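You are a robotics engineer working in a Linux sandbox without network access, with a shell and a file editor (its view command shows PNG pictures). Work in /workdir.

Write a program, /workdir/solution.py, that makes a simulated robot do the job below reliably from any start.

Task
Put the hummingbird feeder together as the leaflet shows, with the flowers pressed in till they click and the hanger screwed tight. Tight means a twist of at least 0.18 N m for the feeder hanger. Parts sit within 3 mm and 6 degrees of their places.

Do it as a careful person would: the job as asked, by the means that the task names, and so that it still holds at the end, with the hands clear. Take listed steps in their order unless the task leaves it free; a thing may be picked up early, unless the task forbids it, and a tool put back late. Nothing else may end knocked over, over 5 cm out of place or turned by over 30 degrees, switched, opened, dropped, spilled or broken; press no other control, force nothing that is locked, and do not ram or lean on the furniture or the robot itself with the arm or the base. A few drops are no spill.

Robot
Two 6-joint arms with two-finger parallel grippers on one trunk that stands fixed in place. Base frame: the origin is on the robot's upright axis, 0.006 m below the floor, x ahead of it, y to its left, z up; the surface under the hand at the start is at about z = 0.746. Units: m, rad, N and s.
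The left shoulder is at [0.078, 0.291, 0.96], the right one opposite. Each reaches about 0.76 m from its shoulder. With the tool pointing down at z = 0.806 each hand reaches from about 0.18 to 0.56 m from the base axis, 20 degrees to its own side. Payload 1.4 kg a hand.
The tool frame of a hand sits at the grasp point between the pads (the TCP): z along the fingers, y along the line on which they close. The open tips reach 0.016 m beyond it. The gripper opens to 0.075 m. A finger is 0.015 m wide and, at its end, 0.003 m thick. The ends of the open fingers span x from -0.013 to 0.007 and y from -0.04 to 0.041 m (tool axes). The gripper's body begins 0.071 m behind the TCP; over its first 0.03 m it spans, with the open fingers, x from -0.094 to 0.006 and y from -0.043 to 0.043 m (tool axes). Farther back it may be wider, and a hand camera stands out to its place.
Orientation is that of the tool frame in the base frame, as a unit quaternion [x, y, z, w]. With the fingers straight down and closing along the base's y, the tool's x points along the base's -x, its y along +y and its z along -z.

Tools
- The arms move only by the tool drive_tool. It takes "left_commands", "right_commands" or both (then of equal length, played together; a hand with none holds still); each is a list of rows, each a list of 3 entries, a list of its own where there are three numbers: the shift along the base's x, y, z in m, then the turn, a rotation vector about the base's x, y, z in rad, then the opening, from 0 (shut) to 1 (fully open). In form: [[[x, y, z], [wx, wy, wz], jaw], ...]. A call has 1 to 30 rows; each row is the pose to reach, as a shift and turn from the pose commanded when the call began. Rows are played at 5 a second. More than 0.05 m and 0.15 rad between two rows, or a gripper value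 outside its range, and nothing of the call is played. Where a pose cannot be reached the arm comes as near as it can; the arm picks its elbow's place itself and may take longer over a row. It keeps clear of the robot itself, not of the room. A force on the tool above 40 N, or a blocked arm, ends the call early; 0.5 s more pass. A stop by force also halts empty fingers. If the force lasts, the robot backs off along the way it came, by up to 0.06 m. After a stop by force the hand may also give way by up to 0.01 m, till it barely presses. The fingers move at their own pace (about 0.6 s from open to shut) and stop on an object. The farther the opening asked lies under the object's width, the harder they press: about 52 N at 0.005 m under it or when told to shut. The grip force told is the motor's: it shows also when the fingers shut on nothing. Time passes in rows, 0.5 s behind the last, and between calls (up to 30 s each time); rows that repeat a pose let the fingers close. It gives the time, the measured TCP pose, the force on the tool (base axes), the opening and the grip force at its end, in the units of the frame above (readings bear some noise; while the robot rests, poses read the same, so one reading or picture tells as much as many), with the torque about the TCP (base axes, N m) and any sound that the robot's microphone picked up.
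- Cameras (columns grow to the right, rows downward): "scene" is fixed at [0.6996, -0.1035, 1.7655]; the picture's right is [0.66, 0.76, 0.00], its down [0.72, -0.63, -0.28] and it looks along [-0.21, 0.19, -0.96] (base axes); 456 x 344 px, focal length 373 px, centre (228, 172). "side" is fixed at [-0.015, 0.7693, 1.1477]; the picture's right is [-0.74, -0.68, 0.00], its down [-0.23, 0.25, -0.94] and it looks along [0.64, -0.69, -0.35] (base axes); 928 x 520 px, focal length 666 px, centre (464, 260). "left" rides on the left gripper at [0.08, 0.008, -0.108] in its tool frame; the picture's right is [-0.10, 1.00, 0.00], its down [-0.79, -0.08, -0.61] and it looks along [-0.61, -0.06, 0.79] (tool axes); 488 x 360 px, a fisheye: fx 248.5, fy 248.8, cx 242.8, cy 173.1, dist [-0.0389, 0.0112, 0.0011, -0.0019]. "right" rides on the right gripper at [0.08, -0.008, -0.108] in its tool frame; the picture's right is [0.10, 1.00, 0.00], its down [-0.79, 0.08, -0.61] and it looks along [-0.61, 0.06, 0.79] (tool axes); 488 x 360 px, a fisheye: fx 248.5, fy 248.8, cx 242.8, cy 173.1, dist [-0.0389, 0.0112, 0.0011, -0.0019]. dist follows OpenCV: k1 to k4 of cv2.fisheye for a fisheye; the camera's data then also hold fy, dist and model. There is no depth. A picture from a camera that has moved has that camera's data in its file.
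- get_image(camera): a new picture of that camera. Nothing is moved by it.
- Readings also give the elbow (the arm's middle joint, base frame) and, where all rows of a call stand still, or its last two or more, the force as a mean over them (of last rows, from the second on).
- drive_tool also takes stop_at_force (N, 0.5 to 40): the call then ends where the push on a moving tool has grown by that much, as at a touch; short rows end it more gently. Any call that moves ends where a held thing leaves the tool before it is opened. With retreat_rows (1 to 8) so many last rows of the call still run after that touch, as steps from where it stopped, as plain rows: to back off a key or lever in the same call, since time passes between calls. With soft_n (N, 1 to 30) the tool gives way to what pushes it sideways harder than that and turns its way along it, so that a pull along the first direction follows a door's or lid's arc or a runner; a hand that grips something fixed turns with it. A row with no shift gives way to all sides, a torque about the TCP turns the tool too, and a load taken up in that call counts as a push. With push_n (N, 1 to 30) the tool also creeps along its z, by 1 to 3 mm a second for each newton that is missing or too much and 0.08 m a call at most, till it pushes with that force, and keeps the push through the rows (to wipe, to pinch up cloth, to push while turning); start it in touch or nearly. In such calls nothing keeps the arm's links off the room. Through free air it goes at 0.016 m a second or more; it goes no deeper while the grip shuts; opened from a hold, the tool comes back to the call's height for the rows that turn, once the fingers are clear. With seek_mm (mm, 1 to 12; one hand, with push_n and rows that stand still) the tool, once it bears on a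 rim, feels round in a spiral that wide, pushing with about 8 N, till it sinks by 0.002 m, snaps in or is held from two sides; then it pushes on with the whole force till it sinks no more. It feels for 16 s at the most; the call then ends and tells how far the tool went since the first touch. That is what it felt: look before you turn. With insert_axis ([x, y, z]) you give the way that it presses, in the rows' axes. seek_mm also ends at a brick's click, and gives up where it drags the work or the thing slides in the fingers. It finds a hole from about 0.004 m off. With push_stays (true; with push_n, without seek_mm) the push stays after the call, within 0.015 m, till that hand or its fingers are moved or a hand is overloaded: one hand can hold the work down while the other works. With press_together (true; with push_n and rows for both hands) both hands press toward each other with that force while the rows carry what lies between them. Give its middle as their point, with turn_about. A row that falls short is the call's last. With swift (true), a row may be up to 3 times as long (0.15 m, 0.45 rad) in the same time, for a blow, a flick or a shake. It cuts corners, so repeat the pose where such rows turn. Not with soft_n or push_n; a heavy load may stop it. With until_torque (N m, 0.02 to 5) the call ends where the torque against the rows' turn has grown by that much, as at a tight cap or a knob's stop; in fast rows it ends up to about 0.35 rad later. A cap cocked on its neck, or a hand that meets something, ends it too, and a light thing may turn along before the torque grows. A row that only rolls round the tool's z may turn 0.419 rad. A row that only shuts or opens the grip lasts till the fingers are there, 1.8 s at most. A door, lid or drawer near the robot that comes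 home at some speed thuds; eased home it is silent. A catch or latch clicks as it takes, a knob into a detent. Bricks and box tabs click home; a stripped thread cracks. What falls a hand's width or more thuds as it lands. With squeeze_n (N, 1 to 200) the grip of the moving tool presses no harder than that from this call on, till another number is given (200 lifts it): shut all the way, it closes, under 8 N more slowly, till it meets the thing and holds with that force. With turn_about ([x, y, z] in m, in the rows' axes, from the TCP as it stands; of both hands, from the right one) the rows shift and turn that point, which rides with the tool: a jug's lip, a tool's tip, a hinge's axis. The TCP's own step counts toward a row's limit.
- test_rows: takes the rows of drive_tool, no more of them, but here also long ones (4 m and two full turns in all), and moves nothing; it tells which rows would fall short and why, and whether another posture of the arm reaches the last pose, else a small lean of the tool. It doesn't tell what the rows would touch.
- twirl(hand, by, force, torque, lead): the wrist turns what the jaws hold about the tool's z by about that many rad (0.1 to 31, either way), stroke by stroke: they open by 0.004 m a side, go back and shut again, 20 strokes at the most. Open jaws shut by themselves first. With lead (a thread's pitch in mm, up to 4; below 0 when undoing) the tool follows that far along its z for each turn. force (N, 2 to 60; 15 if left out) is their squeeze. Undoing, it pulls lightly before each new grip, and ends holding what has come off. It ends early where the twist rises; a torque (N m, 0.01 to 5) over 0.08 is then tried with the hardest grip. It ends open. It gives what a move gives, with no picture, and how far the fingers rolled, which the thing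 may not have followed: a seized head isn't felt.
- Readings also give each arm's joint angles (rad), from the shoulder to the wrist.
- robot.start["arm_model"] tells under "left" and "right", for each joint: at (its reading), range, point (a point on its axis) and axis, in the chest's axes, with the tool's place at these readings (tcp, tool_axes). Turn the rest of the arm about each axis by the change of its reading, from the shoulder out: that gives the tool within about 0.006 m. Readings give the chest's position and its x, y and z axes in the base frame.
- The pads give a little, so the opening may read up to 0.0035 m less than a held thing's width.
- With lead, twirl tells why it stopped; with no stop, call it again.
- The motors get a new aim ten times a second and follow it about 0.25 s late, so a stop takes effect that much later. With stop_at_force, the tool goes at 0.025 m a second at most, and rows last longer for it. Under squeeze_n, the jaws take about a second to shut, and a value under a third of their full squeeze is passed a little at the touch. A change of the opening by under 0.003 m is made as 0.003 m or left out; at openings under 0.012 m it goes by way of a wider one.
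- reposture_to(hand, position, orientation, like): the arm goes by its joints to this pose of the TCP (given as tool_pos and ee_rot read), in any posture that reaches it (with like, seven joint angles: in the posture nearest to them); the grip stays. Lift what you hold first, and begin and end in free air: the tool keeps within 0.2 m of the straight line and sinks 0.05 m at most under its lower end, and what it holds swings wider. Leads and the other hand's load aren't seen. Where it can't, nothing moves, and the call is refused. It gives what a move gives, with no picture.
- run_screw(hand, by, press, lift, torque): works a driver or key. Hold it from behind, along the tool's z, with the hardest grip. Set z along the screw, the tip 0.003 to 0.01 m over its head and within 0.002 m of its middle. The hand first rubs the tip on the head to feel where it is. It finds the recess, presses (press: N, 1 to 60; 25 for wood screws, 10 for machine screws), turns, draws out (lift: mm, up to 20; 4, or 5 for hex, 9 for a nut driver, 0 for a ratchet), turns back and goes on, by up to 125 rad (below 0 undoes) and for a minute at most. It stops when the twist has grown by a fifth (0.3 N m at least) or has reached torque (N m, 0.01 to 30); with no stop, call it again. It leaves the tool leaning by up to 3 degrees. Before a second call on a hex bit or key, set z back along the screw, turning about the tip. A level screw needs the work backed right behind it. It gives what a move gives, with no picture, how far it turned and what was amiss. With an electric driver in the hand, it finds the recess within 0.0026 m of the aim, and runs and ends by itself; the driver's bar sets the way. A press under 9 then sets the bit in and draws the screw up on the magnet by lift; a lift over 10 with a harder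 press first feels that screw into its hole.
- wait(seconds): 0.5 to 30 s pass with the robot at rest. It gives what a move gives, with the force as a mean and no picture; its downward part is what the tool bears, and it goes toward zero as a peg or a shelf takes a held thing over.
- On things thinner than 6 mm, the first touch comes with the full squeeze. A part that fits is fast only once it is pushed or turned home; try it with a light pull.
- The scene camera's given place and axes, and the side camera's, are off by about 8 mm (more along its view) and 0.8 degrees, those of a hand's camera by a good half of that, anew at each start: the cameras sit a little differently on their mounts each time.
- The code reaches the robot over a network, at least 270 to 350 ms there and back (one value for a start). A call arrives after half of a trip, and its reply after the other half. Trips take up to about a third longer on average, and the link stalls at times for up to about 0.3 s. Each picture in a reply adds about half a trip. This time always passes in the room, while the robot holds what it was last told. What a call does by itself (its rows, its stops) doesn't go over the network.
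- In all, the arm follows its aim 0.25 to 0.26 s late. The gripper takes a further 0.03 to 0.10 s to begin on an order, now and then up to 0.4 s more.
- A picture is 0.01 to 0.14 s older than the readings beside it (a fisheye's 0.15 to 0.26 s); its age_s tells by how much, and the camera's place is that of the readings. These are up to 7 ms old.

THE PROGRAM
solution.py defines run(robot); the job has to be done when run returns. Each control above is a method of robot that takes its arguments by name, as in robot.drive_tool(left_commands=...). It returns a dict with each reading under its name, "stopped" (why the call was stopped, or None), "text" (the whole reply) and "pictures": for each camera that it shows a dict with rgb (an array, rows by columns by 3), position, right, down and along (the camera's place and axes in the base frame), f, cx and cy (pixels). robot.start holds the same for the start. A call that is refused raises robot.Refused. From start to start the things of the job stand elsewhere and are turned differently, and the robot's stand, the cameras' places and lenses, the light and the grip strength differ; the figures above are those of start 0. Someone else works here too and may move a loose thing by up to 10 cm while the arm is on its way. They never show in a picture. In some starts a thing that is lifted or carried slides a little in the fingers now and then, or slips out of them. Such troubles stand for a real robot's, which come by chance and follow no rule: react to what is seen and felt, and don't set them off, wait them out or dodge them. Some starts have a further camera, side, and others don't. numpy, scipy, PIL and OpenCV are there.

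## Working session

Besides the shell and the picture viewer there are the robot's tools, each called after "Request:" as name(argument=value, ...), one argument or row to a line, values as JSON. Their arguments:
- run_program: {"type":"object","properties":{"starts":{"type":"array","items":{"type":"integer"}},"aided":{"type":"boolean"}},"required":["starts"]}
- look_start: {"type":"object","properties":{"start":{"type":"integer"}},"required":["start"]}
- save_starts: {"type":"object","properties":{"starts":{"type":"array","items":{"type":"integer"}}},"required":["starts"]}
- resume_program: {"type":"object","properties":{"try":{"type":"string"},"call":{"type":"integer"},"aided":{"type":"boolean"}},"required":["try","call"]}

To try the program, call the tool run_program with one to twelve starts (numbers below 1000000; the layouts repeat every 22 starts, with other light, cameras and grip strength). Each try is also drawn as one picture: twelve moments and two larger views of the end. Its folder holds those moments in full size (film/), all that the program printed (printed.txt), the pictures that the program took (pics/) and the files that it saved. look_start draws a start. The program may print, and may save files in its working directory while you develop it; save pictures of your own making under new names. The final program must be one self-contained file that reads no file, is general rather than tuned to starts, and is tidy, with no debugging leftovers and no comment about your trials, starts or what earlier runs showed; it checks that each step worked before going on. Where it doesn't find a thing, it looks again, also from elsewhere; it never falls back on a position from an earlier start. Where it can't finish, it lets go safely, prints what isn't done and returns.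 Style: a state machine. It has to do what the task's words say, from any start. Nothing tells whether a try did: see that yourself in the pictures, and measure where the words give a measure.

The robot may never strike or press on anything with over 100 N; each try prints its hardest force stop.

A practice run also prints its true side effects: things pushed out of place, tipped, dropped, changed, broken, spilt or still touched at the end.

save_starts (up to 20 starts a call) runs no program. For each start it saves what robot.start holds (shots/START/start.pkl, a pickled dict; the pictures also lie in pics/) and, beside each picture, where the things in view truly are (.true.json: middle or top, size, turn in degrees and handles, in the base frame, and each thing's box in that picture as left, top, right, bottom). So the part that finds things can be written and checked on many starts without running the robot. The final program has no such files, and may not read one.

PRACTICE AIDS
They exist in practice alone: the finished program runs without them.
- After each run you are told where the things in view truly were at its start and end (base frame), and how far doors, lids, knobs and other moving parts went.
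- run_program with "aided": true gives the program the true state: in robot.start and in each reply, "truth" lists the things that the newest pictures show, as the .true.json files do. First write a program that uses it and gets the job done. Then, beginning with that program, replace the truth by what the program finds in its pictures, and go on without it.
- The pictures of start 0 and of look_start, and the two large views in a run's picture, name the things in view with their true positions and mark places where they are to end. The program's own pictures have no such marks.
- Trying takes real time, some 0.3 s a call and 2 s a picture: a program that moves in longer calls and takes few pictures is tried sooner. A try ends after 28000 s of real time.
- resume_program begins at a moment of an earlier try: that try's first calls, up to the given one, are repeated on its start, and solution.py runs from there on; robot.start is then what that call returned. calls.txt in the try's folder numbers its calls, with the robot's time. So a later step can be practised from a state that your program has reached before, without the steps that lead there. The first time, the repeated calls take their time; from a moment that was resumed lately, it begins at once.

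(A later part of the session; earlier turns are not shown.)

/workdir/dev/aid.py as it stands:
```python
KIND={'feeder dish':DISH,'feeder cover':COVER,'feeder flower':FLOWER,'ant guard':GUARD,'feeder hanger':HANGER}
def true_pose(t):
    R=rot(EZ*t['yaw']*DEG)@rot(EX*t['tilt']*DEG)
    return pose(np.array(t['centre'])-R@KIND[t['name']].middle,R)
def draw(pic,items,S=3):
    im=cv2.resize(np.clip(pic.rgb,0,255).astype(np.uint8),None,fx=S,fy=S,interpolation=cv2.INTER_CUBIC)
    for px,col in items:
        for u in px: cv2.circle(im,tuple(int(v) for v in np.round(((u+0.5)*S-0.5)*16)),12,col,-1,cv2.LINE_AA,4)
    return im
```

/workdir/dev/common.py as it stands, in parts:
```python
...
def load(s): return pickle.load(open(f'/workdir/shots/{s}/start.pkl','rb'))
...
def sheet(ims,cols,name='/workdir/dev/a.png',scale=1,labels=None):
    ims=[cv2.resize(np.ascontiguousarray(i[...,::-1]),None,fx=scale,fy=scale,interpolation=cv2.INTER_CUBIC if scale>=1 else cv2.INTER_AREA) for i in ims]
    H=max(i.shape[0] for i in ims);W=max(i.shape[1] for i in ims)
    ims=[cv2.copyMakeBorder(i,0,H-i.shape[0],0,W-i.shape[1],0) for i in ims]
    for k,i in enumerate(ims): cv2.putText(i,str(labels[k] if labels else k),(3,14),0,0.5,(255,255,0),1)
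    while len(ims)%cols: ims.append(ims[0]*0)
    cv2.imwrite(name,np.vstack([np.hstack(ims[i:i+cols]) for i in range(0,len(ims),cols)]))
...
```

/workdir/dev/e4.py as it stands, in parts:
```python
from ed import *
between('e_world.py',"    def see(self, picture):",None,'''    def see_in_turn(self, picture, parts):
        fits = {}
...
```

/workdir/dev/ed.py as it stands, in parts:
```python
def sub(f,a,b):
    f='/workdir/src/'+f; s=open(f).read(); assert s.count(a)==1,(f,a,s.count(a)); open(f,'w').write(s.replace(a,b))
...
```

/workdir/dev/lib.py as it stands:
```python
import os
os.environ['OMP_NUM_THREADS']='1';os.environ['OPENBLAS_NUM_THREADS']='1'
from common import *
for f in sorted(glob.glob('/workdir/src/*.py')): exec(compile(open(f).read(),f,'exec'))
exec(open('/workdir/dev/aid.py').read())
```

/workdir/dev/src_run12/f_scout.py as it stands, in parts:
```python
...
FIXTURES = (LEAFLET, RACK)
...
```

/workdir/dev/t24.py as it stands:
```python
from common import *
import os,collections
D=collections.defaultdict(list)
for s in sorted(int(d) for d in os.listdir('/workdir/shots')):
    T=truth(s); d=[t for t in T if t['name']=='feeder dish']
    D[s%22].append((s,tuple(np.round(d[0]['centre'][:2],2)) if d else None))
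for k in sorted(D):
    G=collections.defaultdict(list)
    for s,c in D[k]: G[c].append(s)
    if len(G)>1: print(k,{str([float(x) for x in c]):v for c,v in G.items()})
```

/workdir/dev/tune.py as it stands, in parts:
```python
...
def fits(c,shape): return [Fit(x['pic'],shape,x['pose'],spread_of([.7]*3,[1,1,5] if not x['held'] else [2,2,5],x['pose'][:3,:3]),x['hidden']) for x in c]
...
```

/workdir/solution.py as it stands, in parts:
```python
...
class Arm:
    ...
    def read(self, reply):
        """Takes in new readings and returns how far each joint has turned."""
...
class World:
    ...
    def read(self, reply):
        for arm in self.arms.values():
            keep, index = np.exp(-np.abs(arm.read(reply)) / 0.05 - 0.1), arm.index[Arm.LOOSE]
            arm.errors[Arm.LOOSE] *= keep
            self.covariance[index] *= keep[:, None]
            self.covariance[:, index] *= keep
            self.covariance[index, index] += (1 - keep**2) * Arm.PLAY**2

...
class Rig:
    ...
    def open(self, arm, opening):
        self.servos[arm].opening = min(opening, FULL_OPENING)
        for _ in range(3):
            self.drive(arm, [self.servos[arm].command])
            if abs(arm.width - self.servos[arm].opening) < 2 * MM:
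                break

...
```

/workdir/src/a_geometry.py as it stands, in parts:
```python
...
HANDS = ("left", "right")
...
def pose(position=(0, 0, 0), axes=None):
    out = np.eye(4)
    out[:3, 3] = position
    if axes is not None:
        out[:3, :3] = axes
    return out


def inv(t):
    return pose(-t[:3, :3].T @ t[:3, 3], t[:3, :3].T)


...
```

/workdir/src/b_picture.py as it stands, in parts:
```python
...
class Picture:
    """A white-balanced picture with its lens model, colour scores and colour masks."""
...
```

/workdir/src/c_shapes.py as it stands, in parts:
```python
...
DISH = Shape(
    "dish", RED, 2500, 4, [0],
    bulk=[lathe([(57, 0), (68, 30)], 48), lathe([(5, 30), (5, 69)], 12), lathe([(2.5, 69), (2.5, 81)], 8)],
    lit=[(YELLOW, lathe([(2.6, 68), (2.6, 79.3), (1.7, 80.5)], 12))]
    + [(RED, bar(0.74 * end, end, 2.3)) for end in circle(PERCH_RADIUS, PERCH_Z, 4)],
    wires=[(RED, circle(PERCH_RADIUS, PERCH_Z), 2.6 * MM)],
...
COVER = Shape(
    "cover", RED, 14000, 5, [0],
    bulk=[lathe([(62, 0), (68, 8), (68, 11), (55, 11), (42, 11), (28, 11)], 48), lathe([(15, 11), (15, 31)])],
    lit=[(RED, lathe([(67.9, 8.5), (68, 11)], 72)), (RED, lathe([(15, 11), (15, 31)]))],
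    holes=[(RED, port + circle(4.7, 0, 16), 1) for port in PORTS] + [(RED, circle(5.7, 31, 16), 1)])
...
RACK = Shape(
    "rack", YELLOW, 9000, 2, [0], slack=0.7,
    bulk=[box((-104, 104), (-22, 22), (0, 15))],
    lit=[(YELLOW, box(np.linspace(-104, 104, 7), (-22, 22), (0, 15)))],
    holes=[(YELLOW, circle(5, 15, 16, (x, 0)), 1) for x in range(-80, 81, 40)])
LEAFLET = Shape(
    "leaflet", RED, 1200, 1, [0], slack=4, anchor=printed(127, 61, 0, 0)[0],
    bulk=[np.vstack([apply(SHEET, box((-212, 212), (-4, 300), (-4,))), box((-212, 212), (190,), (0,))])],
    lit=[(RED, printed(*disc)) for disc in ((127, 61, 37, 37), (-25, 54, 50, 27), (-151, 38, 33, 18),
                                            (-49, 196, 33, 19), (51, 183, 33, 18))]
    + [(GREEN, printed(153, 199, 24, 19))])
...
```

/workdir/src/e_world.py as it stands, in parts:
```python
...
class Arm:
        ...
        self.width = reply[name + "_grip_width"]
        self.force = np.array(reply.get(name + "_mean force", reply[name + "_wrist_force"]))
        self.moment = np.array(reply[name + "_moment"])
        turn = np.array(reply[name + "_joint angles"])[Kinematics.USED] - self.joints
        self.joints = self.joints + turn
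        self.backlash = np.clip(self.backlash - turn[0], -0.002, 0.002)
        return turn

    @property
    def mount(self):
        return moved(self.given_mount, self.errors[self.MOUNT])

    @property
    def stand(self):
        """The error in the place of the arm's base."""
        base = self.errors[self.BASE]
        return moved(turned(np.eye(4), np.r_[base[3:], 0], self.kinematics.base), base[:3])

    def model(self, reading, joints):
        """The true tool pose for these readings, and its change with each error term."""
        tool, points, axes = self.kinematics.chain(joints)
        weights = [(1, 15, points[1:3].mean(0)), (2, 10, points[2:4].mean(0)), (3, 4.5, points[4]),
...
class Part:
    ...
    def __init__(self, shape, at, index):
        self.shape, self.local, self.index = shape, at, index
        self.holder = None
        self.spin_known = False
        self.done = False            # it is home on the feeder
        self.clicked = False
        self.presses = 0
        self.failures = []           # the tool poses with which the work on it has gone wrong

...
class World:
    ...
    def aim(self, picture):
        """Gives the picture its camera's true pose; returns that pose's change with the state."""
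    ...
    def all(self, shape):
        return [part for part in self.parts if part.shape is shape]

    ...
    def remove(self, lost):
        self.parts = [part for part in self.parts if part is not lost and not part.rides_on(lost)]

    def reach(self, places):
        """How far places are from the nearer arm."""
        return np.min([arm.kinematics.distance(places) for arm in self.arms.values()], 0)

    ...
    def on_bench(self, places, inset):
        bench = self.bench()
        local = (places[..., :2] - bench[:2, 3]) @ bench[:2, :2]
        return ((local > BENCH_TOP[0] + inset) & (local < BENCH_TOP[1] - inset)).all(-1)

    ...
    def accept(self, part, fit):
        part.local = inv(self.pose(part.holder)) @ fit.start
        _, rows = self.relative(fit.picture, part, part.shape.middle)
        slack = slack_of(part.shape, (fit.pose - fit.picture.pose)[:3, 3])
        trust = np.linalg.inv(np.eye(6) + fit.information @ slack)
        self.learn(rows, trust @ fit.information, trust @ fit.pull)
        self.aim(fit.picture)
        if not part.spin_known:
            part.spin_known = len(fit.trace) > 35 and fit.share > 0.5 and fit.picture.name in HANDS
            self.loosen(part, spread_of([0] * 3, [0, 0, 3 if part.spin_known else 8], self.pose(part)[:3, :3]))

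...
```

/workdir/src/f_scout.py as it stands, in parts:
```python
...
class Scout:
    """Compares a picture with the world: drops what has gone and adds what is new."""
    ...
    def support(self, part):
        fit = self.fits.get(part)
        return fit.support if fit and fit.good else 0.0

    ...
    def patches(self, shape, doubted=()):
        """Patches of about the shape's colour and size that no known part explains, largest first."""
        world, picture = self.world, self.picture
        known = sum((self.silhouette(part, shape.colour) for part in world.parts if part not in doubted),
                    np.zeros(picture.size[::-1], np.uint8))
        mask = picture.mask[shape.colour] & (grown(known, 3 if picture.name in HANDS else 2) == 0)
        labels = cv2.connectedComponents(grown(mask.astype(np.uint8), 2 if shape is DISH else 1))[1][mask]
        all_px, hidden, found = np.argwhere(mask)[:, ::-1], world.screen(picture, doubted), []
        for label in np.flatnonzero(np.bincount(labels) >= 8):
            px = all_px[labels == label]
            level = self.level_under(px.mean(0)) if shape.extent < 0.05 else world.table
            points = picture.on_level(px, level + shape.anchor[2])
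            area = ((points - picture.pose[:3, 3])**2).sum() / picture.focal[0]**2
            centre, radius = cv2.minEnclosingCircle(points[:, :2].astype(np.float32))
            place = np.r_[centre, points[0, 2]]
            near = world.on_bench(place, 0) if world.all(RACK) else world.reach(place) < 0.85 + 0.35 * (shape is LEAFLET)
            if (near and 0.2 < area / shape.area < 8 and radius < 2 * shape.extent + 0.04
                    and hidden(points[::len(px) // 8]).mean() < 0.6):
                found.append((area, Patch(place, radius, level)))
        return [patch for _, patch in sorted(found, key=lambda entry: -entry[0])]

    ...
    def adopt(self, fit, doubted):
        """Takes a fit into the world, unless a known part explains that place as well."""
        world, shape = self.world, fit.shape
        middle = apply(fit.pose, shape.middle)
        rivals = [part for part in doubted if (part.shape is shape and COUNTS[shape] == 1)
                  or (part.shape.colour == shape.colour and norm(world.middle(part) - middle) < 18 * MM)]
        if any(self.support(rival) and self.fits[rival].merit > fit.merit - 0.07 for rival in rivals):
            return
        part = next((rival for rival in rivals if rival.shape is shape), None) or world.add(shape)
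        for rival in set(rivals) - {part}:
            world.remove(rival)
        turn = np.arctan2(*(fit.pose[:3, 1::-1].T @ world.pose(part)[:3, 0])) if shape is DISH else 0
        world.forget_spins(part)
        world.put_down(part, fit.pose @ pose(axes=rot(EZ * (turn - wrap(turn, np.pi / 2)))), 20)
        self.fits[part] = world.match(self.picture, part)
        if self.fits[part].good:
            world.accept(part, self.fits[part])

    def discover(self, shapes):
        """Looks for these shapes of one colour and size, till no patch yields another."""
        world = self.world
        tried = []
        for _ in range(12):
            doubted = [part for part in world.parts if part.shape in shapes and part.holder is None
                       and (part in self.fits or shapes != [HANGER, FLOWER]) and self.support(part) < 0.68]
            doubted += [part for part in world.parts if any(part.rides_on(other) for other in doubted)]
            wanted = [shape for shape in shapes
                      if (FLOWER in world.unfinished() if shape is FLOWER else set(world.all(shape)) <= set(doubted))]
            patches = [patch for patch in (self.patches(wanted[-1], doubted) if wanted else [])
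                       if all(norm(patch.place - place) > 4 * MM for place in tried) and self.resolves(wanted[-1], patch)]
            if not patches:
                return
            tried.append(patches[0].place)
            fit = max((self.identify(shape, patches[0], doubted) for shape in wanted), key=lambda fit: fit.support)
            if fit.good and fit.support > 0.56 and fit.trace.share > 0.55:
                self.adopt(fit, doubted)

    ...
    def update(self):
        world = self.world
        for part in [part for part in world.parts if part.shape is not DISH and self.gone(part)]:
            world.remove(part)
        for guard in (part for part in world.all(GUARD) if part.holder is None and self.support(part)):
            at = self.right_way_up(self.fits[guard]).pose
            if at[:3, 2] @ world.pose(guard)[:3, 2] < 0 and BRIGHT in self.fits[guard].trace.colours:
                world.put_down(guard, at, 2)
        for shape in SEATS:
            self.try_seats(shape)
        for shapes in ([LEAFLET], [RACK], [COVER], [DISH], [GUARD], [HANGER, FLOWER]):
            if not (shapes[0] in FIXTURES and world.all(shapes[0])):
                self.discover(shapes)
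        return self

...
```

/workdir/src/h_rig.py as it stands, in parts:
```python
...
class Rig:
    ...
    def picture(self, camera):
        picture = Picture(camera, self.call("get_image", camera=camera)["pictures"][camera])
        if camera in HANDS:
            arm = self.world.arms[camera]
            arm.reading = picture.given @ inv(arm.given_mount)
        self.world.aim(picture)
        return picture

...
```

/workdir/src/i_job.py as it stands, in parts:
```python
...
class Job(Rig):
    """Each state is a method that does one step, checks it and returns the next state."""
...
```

```bash
cd /workdir/dev; python3 t24.py; cat > t25.py <<'E'
"""rack candidates in the start pictures"""
from lib import *
import sys
class R: pass
idf=Scout.identify
def g(s,shape,patch,d):
    f=idf(s,shape,patch,d)
    if shape is RACK and f.support>.35: O.append(f'{s.picture.name[0]}{f.support*100:.0f}/{f.trace.share*100:.0f}@{f.pose[0,3]*100:.0f},{f.pose[1,3]*100:.0f}')
    return f
Scout.identify=g
for s in map(int,sys.argv[1:]):
    r=R(); r.start=st=load(s); J=Job(r); W=J.world; O=[]
    for c in ('scene',*HANDS):
        p=Picture(c,st['pictures'][c]); W.aim(p); S=Scout(W,p)
        for sh in (LEAFLET,RACK,COVER,DISH):
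            if not W.all(sh): S.discover([sh])
        for k in W.all(RACK): W.remove(k)
    print(s%22,s,''.join(p.shape.name[0] for p in W.parts),*O,flush=True)
E
time (seq 0 139 | xargs -P4 -n5 python3 t25.py > t25.txt); sort -n -k1 -k2 t25.txt | awk '{if($1!=p){printf "\n%s:",$1;p=$1}; $1=""; printf "%s;",$0}' | sed 's/ lcd//g; s/\/100//g'
```

```text
12 {'[0.4, 0.57]': [12, 34, 56, 100], '[0.68, 0.13]': [78, 122]}
17 {'[0.56, 0.18]': [17, 39], '[0.56, 0.19]': [61, 83, 105, 127]}
20 {'[0.42, 0.18]': [20, 42, 86, 130], '[0.42, -0.17]': [64, 108]}
 0 s81@43,-9 l45/52@47,-55 l80/84@43,-9 r66/85@43,-8; 22 s81@43,-8 l44/73@35,-47 l78/85@43,-9 r75/86@43,-8; 44 s79@42,-7 l72/75@43,-8 r60/88@43,-8; 66 s90@42,-7 l73@42,-8 r72/94@43,-8; 88 s90@43,-7 l41/29@43,-54 l67/78@43,-8 r66/79@43,-8; 110 s78@45,-8 l65@44,-9 r62/85@44,-8; 132 s84@43,-10 l41/88@41,-54 l62/82@43,-9 r65/86@43,-9;
1: 1 ldc s49/15@15,-51 s44/44@46,-13 l69/84@47,-17 r65/87@47,-17; 23 s85@48,-17 l77/86@48,-17 r74/77@48,-17; 45 s80/53@48,-17 l59@48,-17 r53/97@48,-17; 67 s87@47,-17 l63/90@48,-17 r57/89@47,-17; 89 s85@48,-16 l68/88@48,-17 r66/93@48,-17; 111 s90@47,-16 l69/88@47,-17 r63/96@47,-17; 133 s38/74@-25,-40 s93@47,-16 l57@47,-17 r62/82@47,-17;
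2: 2 s83@51,-29 l55@53,87 l59/81@50,-29 r54@51,-28; 24 s36/92@50,-21 l85/62@51,-28 r81/92@50,-30; 46 s47/76@49,-26 s74/77@48,-30 l57/98@54,86 l57/97@54,87 r82/94@49,-31; 68 s69/95@49,-29 l53@53,86 l56/85@49,-30 r53@50,-28; 90 ldc l65/86@49,-29 r69@49,-30; 112 s78@50,-30 l53@53,86 l59/92@50,-30 r60@50,-28; 134 s43/73@50,-27 l52@54,87 l55/94@50,-29 l67/25@17,-6 r67/94@50,-30;
3: 3 s82@54,-16 l68@53,-16 r80@53,-17; 25 s76@54,-17 l49/40@29,97 l62@54,-16; 47 s87@55,-17 l70/31@19,-21 l56/61@54,-16 r79/94@53,-17; 69 s84@53,-17 l71/37@18,-21 l77/62@53,-16 r75@52,-17; 91 s86@55,-15 l64@55,-15 r72/88@54,-16; 113 s90@53,-16 l65@54,-15 r82/86@52,-17; 135 s78@55,-15 l58/54@19,-20 l81/45@54,-15 r79/76@54,-16;
4: 4 s83@48,-14 l69/96@47,-15 r80/72@47,-15; 26 s89@48,-14 l73@47,-14 r81/81@47,-15; 48 s74@47,-16 l62/78@47,-15 r66/84@47,-15; 70 s51/37@37,-51 s77@47,-13 l79/90@47,-14 r53/87@47,-15; 92 s92@49,-14 l81/84@48,-15 r71/80@48,-15; 114 s88@49,-16 l57@48,-16; 136 s80@48,-15 l66/53@47,-15 r64/88@47,-15;
5: 5 s83@43,-7 l40/67@33,-46 l63/81@43,-8 r55/90@43,-8; 27 s77@44,-9 l43/57@35,-48 l63/85@44,-9 r72/90@44,-9; 49 s36/10@8,-46 s72@44,-8 l53@43,-9 r43/89@43,-9; 71 s83@44,-8 l69/88@44,-8 r71/91@44,-8; 93 s37/79@37,-46 s89@42,-7 l62@43,-8 r63/92@43,-8; 115 s69/95@45,-7 l65@44,-8 r76/80@44,-9; 137 s82/93@45,-8 l71@44,-8 r70/81@43,-8;
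6: 6 s83@49,-4 l57/91@49,-4 r71/69@49,-5; 28 s70@50,-5 l58@50,-5 r72/73@49,-5; 50 s80@49,-7 r67/68@48,-5; 72 s64/89@49,-5 l65/57@49,-5 r72/78@48,-5; 94 s74@49,-4 l57@49,-4 r64/70@48,-5; 116 s73@48,-4 l74/70@48,-4 r66/68@47,-5; 138 s56/27@23,108 l52@53,-3 r57/73@49,-5;
7: 7 s85/85@47,-14 l78/60@47,-16 r60/86@46,-15; 29 s86/67@47,-16 l45@46,-15 l42/65@46,102 r71/90@46,-15; 51 s78@47,-15 l57@46,-14 r75/85@47,-15; 73 l54/77@47,-14 r71/84@46,-15; 95 s88@48,-15 l51@47,-15 r69/89@47,-15; 117 s88@46,-14 l47@49,-13 l55/77@48,104 r62/93@47,-15; 139 cd s83@47,-14 l53/52@48,-14 r72/88@47,-14;
8: 8 s43/17@64,-67 s74/19@48,88 l73/72@47,-27 r68/81@46,-27; 30 s89@45,-27 l64/87@45,-27 r46/81@45,-31; 52 s37/78@61,-75 s90@47,-27 l54/97@46,90 l46/66@47,-23 r68/85@47,-27; 74 s66/23@60,-68 s75/57@45,-27 l50/96@45,90 l48/48@45,-28 r69/92@45,-27; 96 s82@46,-27 l54/77@43,90 l43/47@46,-22 r55/86@45,-31; 118 s83@47,-27 l56/79@45,89 l53/46@46,-28 r43/77@46,-31;
9: 9 s89@44,-15 l71@44,-15 r62/45@53,-53 r77/97@44,-14; 31 s48/51@39,-54 s75@45,-15 l59@45,-15 r66/87@45,-15; 53 s86/55@44,-15 l76@45,-15 r65/83@44,-15; 75 s86@46,-14 l70@46,-15 r72/95@45,-14; 97 s50/53@32,-54 s88@46,-15 l62@46,-15 r60/79@44,-15; 119 s82@46,-15 l65@46,-15 r72/81@45,-15;
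10: 10 s77/93@47,-8 l71@45,-8 r68/89@46,-8; 32 s80/64@46,-8 l60@46,-8 r64/87@46,-8; 54 s89@47,-8 l75/81@47,-9 r62/84@47,-9; 76 s82/95@46,-7 l64@45,-9 r72/78@46,-8; 98 s53/51@52,-47 s86@46,-8 l77/73@45,-8 r71/88@45,-8; 120 s36/23@-13,-29 s78/70@47,-9 l67/79@46,-9 r66/88@46,-9;
11: 11 s76/62@43,-18 l71/81@43,-22 r78/88@42,-23; 33 ldc s88@42,-22 l68@43,-22 r72/52@42,-22; 55 s81/81@43,-23 l85/91@42,-23 r68/96@42,-22; 77 s87/58@44,-22 l89/81@43,-22 r65/90@43,-22; 99 l69/81@42,-22 r61/98@42,-22; 121 l84/93@43,-22 r70/96@42,-22;
12: 12 s76@49,26 l43/48@47,29 r75/44@50,26; 34 l82/43@51,26 r81/53@50,26; 56 s71@48,27 l79/49@50,26 r78/44@50,26; 78 s86@53,-16 l58/51@18,-19 l88/59@54,-16 r80/89@53,-17; 100 s86@48,26 l43/53@46,29 r88/55@49,26; 122 s93@54,-16 l59/69@19,-18 l78/71@54,-16 r76/88@54,-17;
13: 13 l77@48,-19 r71/86@48,-19; 35 s81/77@47,-18 l58/96@48,-18 r56/97@48,-19; 57 s92/76@46,-20 l83@47,-19 r62/87@47,-19; 79 s72/66@47,-19 l82@48,-19 r77/82@48,-19; 101 s83@48,-19 l56@44,97 l58/89@48,-19 r61/82@47,-20; 123 l82/99@47,-19 r80/84@48,-19;
14: 14 s63/97@48,-14 l71/95@48,-14 r70/83@48,-15; 36 s88@48,-15 l68/99@48,-15 r60/93@47,-15; 58 s79/66@46,-14 l59/89@46,-15 r73/92@46,-15; 80 s36/94@53,-54 s73/60@46,-11 l70/94@46,-15 r70/84@47,-15; 102 s87@47,-14 l70@47,-14 r74/96@47,-14; 124 ld s46/43@56,-55 s84@47,-16 l69/96@46,-16 r72/92@47,-15;
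15: 15 s81@50,-14 l84/68@49,-14 r78/75@49,-14; 37 s81@49,-13 l79/63@48,-13 r76@49,-13; 59 s62/78@53,-10 l54@52,-13 r80/78@51,-13; 81 s93@49,-13 l62@49,-13 r68/90@49,-13; 103 s89@50,-14 l67/79@49,-14 r75/81@50,-14; 125 s58/29@-26,-30 s87@49,-13 l83/72@49,-13 r71/88@49,-13;
16: 16 s41/40@16,-48 s88@49,-22 l63/68@49,-21 r72/91@50,-21; 38 s81@49,-18 l58@50,-19 r71/81@50,-20; 60 s58/52@48,-61 s77/92@51,-21 l59/99@51,-21 r59/83@51,-21; 82 s80@51,-20 l53/97@51,-20 r76/87@51,-20; 104 s92@49,-19 l63/61@49,-20 r70/81@50,-20; 126 s81/34@33,-62 s83@51,-21 l57/98@51,-20 r71/94@51,-21;
17: 17 ldc s61/61@45,-6 l69@45,-6 r69/93@45,-5; 39 ldc l76@46,-5 r74/88@46,-5; 61 lc l71@47,-7 r74/91@45,-6; 83 s42/12@5,-45 s90@45,-5 l62/84@45,-5 r80/88@46,-5; 105 l78@45,-5 r71/88@45,-5; 127 ldc s74/40@45,-5 l71@46,-5 r77/91@46,-5;
18: 18 s82@46,-24 l71/94@47,-23 r76/80@46,-24; 40 s50/73@48,-25 l73/75@48,-23 r76/91@47,-23; 62 s88@48,-24 l75/92@48,-24 r61/91@46,-24; 84 s44/67@64,-63 s83@47,-24 l64/95@47,-23 r69/92@47,-24; 106 s83@46,-22 l77/76@47,-22 r63/81@46,-23; 128 s43/62@70,-61 s82@49,-23 l82/77@48,-23 r76/74@47,-23;
19: 19 s88@43,-9 l69/88@43,-9 r71/78@43,-9; 41 s82/93@45,-10 l43/88@44,-10 r59/82@44,-10; 63 s49/63@69,-51 s86@43,-9 l66@43,-10 r72@43,-10; 85 s83@44,-10 l61/91@44,-9 r65/74@44,-9; 107 s90@41,-10 l73/92@42,-9 r61/94@42,-10; 129 s74@44,-9 l58/46@44,-10 r63@44,-10;
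20: 20 s87@54,-6 l62/48@19,-13 l57/76@54,-6 r73/75@54,-7; 42 s78@54,-7 l54@54,-7 l85/26@17,9 r70@53,-7; 64 l80@34,-43 r58@34,-43; 86 s88@54,-6 l65/38@20,-13 l66/65@54,-6 r70@54,-6; 108 s79/76@35,-43 l71@35,-43 r69@34,-42; 130 s88@55,-7 l70/32@19,-12 l57/73@54,-7 r72/89@54,-7;
21: 21 s84@44,-11 l71/96@45,-11 r72/86@45,-11; 43 ldc s73/34@46,-10 l64@42,-11 r60/84@45,-11 r61/84@45,-11; 65 s83@46,-10 l68/79@46,-11 r69/83@46,-11; 87 s39/62@46,-7 l54@46,-11 r70/84@46,-10; 109 s87@46,-10 l70/95@46,-11 r68/86@45,-11; 131 s43/44@47,-8 r75/82@46,-11;
real	9m37.239s
user	17m25.836s
sys	1m12.857s
```

```bash
cd /workdir/dev; cat > e5.py <<'E'
from ed import *
sub('e_world.py',"""        self.spin_known = False
        self.done""","""        self.spin_known = False
        self.proof = 0.0             # the greatest share of its whole outline that a picture has borne out
        self.done""")
sub('e_world.py',"""        part.local = inv(self.pose(part.holder)) @ fit.start
""","""        part.local, part.proof = inv(self.pose(part.holder)) @ fit.start, max(part.proof, fit.proof)
""")
sub('d_fit.py',"""    @property
    def merit(self):""","""    @property
    def proof(self):
        return self.support * self.trace.share

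    @property
    def merit(self):""")
sub('f_scout.py',"""            near = world.on_bench(place, 0) if world.all(RACK) else world.reach(place) < 0.85 + 0.35 * (shape is LEAFLET)
""","""            near = (world.on_bench(place, 0) if world.all(RACK) and shape is not RACK
                    else world.reach(place) < {LEAFLET: 1.2, RACK: 0.7}.get(shape, 0.85))
""")
sub('f_scout.py',"""        if any(self.support(rival) and self.fits[rival].merit > fit.merit - 0.07 for rival in rivals):
            return
""","""        if any((self.support(rival) and self.fits[rival].merit > fit.merit - 0.07)
               or (shape in FIXTURES and rival.proof > fit.proof) for rival in rivals):
            return
""")
sub('f_scout.py',"if fit.good and fit.support > 0.56 and fit.trace.share > 0.55:","if fit.good and fit.support > (0.65 if fit.shape is RACK else 0.56) and fit.trace.share > 0.55:")
sub('f_scout.py',"if not (shapes[0] in FIXTURES and world.all(shapes[0])):","if not any(part.shape in FIXTURES and part.proof > 0.68 for part in world.all(shapes[0])):")
E
python3 e5.py; cat pack.py; python3 t1.py "[64,108,78,122]" | cut -c1-170; ./o.sh 024_start130 36 75 | cut -c1-130;  ./o.sh 024_start64 | grep -c "== SEARCH"; ./o.sh 024_start64 | grep -E "adopt|removed|known"
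```

```text
def pack(W):
    """the world as plain data"""
    ref=lambda h: None if h is None else h.name if isinstance(h,Arm) else W.parts.index(h)
    used=np.flatnonzero(np.diag(W.covariance)>0); C=W.covariance[np.ix_(used,used)]
    return dict(n=len(W.covariance),used=used,cov=C[np.triu_indices(len(used))],table=W.table,stands={k:v[0].copy() for k,v in W.stands.items()},
        arms={h:{k:np.copy(getattr(a,k)) for k in('errors','joints','backlash','reading','width')} for h,a in W.arms.items()},
        parts=[dict(vars(p),shape=p.shape.name,holder=ref(p.holder)) for p in W.parts])
== 64 rack
  hanger r=0.171 r [179 -452 761] y285 p-35 t102 r0 g16 c2.1 total 16.1 3.3s
== 108 rack
  hanger r=0.171 r [179 -452 759] y285 p-35 t102 r0 g16 c2.1 total 16.1 3.0s
== 78 rack
  dish l [685 126 815] y-15 p45 t-0 r0 g20 c1.0 -> [ 0.32 -0.14]
== 122 rack
  dish l [685 126 796] y-15 p45 t-0 r0 g20 c0.8 -> [ 0.32 -0.14]
37 look r94 f91 F89 | [730 20 747] t0 e[5 -0 0] T0
39 look r92 f81 F85 | [730 20 747] t0 e[5 -0 0] T0
41 look r92 F80 | [730 20 747] t0 e[5 -0 0] T0
45 shut [0.0] 0.0
45 !! SETBACK grasp the fingers missed the flower
45 == RECOVER flower t 96
46 push 0 dev [-2.0 0.2 -4.9] F [0 -0 0] M -0.01
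50 adopt? flower 0.76 [749 27 744] 76
50 scout left l90 r80 f89 F15! f84 | miss [730 20 747] t0 e[-15 -7 2] T72
50 removed flower [730 20 736]
50 == SEARCH flower t 105
50 known c[657 352 751] t0 e[1 -0 -0] T0; a[568 186 744] t0 e[1 0 0] T0; f[376 30 747] t0 e[1 0 0] T0; f[425 -55 747] t0 e[1 -0 0]
50 == APPROACH flower t 105
52 scout left F87 | miss [749 27 744] t73 e[4 0 -1] T72
52 pinch flower l [756 25 762] y-22 p72 t0 r-75 g16 c15.1
52 == RAKE flower t 111
56 look F85 | [750 27 744] t73 e[5 0 -1] T72
58 look F82 | [750 27 744] t73 e[5 -0 -1] T72
59 push 0 dev [0.5 -0.1 1.0] F [-1 -0 1] M 0.02
60 push 1 dev [0.4 -0.2 -0.4] F [1 -1 -0] M -0.01
61 push 1 dev [-5.2 0.0 -14.0] F [-3 -0 2] M 0.07
62 push 0 dev [-2.9 -1.9 -5.9] F [-2 1 0] M -0.02
64 removed flower [693 49 741]
64 adopt? flower 0.77 [764 34 743] 72
64 scout left f98 f78 | miss -
64 !! SETBACK rake the flower has not slid along with the fingertips
64 == RECOVER flower t 133
65 push 0 dev [-1.3 -0.4 -2.7] F [1 -0 -1] M 0.03
68 adopt? flower 0.71 [758 34 744] 73
68 scout left l90 r84 f85 f72 | miss -
68 == SEARCH flower t 144
68 known c[658 352 751] t0 e[2 -0 -0] T0; a[569 186 744] t0 e[2 0 0] T0; f[376 30 747] t0 e[1 0 0] T0; f[425 -55 747] t0 e[1 -0 0]
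68 == APPROACH flower t 144
70 scout left F77 | miss [758 35 745] t73 e[4 1 -0] T72
70 pinch flower l [761 41 763] y-20 p72 t0 r-75 g16 c14.8
70 == RAKE flower t 151
72 look F75 | [758 35 745] t72 e[4 1 -0] T72
74 look F71 | [758 35 745] t72 e[4 1 -0] T72
75 push 0 dev [0.1 -0.1 1.8] F [-1 0 1] M -0.01
16
1 adopt? leaflet 0.81 [823 -334 904] 1
1 adopt? cover 0.95 [736 -217 777] 0
2 adopt? rack 0.80 [339 -426 741] 0
2 adopt? dish 0.88 [425 -176 798] 1
13 adopt? ant guard 0.83 [542 -272 762] 0
13 adopt? flower 0.79 [294 -247 765] 0
13 adopt? flower 0.67 [268 -343 765] 0
23 adopt? flower 0.66 [326 -375 763] 0
23 adopt? flower 0.69 [292 -243 763] 0
25 adopt? flower 0.75 [457 -380 763] 0
27 removed flower [327 -376 752]
27 adopt? flower 0.66 [294 -398 761] 73
29 adopt? flower 0.62 [457 -381 764] 0
31 adopt? flower 0.58 [286 -399 762] 72
33 adopt? cover 0.63 [716 -214 768] 0
33 adopt? flower 0.69 [292 -243 764] 0
35 adopt? flower 0.79 [535 -498 763] 0
42 adopt? ant guard 0.72 [541 -267 760] 0
65 adopt? flower 0.62 [266 -339 764] 0
65 adopt? flower 0.69 [292 -243 764] 0
67 adopt? cover 0.69 [716 -214 768] 0
67 adopt? flower 0.62 [267 -338 763] 0
69 adopt? hanger 0.82 [176 -438 748] 109
69 adopt? flower 0.64 [295 -397 761] 74
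69 known c[718 -213 767] t0 e[5 2 5] T0; a[539 -268 761] t0 e[6 1 6] T0; f[292 -244 764] t0 e[5 0 6] T0; f[267 -339 764] t0 e[6 0 6] T0; f[457 -381 764] t0 e[7 1 6] T0; f[294 -397 761] t72 e
```

```bash
cd /workdir/dev; python3 - <<'E'
from common import *
import cv2
ims=[cv2.resize(load(s)['pictures']['scene']['rgb'],None,fx=1.5,fy=1.5) for s in (139,64,61)]
sheet(ims,3,labels=['139','64','61'])
E
```

```text
(no output)
```

View /workdir/dev/a.png

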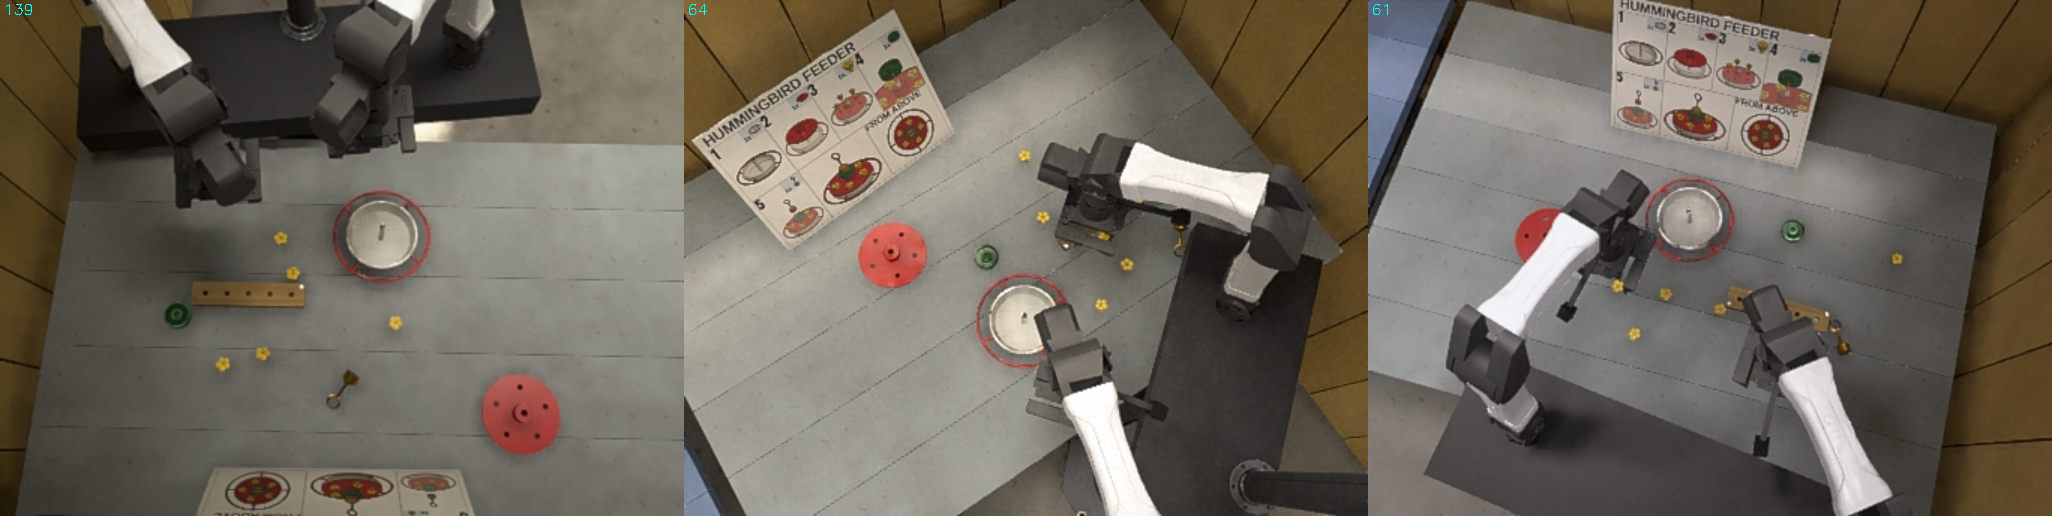

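```bash
cd /workdir && cat dev/mk.sh && (cd dev && ./mk.sh trace.py) ; wc -l solution.py src/*; python3 -c "import ast;ast.parse(open('solution.py').read())"; cat dev/trace.py
```

```text
#!/bin/sh
cd /workdir
if [ -z "$1" ]; then cat src/*.py > solution.py; else cat src/*.py dev/aid.py dev/pack.py dev/rec.py $(for f in "$@"; do echo dev/$f; done) > solution.py; fi
python3 -m py_compile solution.py && rm -rf __pycache__
  2519 solution.py
   177 src/a_geometry.py
   106 src/b_picture.py
   264 src/c_shapes.py
   118 src/d_fit.py
   461 src/e_world.py
    52 src/f_relief.py
   217 src/f_scout.py
   212 src/g_plan.py
   260 src/h_rig.py
   564 src/i_job.py
  4950 total
def mm(v,d=1): return '['+' '.join(f'{x:.{d}f}' for x in np.atleast_1d(v)*1e3)+']'
def hs(h): return h and f'{h.arm.name[0]} {mm(h.point,0)} y{h.yaw/DEG:.0f} p{h.pitch/DEG:.0f} t{h.tilt/DEG:.0f} r{h.roll/DEG:.0f} g{h.gap/MM:.0f} c{h.cost:.1f}'
def tr(W,part):
    if part is None or part not in W.parts: return '-'
    s=f'{mm(W.middle(part),0)} t{tilt_of(W.pose(part))/DEG:.0f}'
    c=[t for t in REC.truth if KIND[t['name']] is part.shape]
    if c:
        t=min(c,key=lambda t:norm(t['centre']-W.middle(part))); s+=f" e{mm(W.middle(part)-t['centre'],0)} T{t['tilt']}"
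    return s
def fs(F,me=None): return ' '.join(f"{p.shape.name[0].upper() if p is me else p.shape.name[0]}{f.support*100:.0f}"+('' if f.good else '!') for p,f in F.items() if f.share>0.3 or f.good)
SNAPS={}
def wrap_state(name):
    f=getattr(Job,name)
    def g(s):
        global JOB; JOB=s
        say('==',name.upper(),s.part.shape.name if s.part else '',f'cpu {time.process_time():.0f} t {REC.last["t"]:.0f}')
        try: r=f(s)
        except Setback as e: say('!! SETBACK',name,str(e)[:70]); raise
        except Exception: say('!! CRASH',traceback.format_exc()); raise
        finally:
            if name=='approach': say('pick' if s.proper else 'pinch',s.part.shape.name,hs(s.pick))
        if name=='carry': say('goal',hs(s.goal),r.name)
        if name=='search' and r is State.CHOOSE: say('known','; '.join(p.shape.name[0]+tr(s.world,p) for p in s.world.parts if not p.done and p.shape in SEATS))
        return r
    setattr(Job,name,g)
for st in State:
    if st is not State.DONE: wrap_state(st.value)
def hook(cls,name,after):
    f=getattr(cls,name)
    def g(s,*a,**k):
        r=f(s,*a,**k); after(s,r,*a,**k); return r
    setattr(cls,name,g)
hook(Rig,'picture',lambda s,r,c:SNAPS.__setitem__(len(REC.log)-1,pack(s.world)))
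hook(Rig,'look',lambda s,r,*a:say('look',fs(r,s.part),'|',tr(s.world,s.part)))
hook(Rig,'scout',lambda s,r,c:say('scout',c,fs({p:f for p,f in r.fits.items() if p in s.world.parts},s.part),'| miss',''.join(p.name[0] for p in s.world.missing()),tr(s.world,s.part)))
hook(Rig,'shut',lambda s,r,a:say('shut',mm(a.width),REC.last[a.name+'_grasp_force']))
hook(Rig,'follow',lambda s,r,a,path,push=0,free=True:(not free or norm(a.force)>5) and say('BUMP' if free else f'push {push:.0f}','dev',mm(step_to(a.kinematics.chain(s.servos[a].aim)[0],a.reading)[:3]),'F',mm(a.force/1e3,0),'M',a.moment[2],*s.sounds))
hook(World,'remove',lambda s,r,p:p.holder is None and say('removed',p.shape.name,mm(p.local[:3,3],0)))
hook(Scout,'adopt',lambda s,r,f,d:say('adopt?',f.shape.name,f'{f.support:.2f}',mm(apply(f.pose,f.shape.middle),0),round(tilt_of(f.pose)/DEG)))
main_run=run; run=recorded(run)
```

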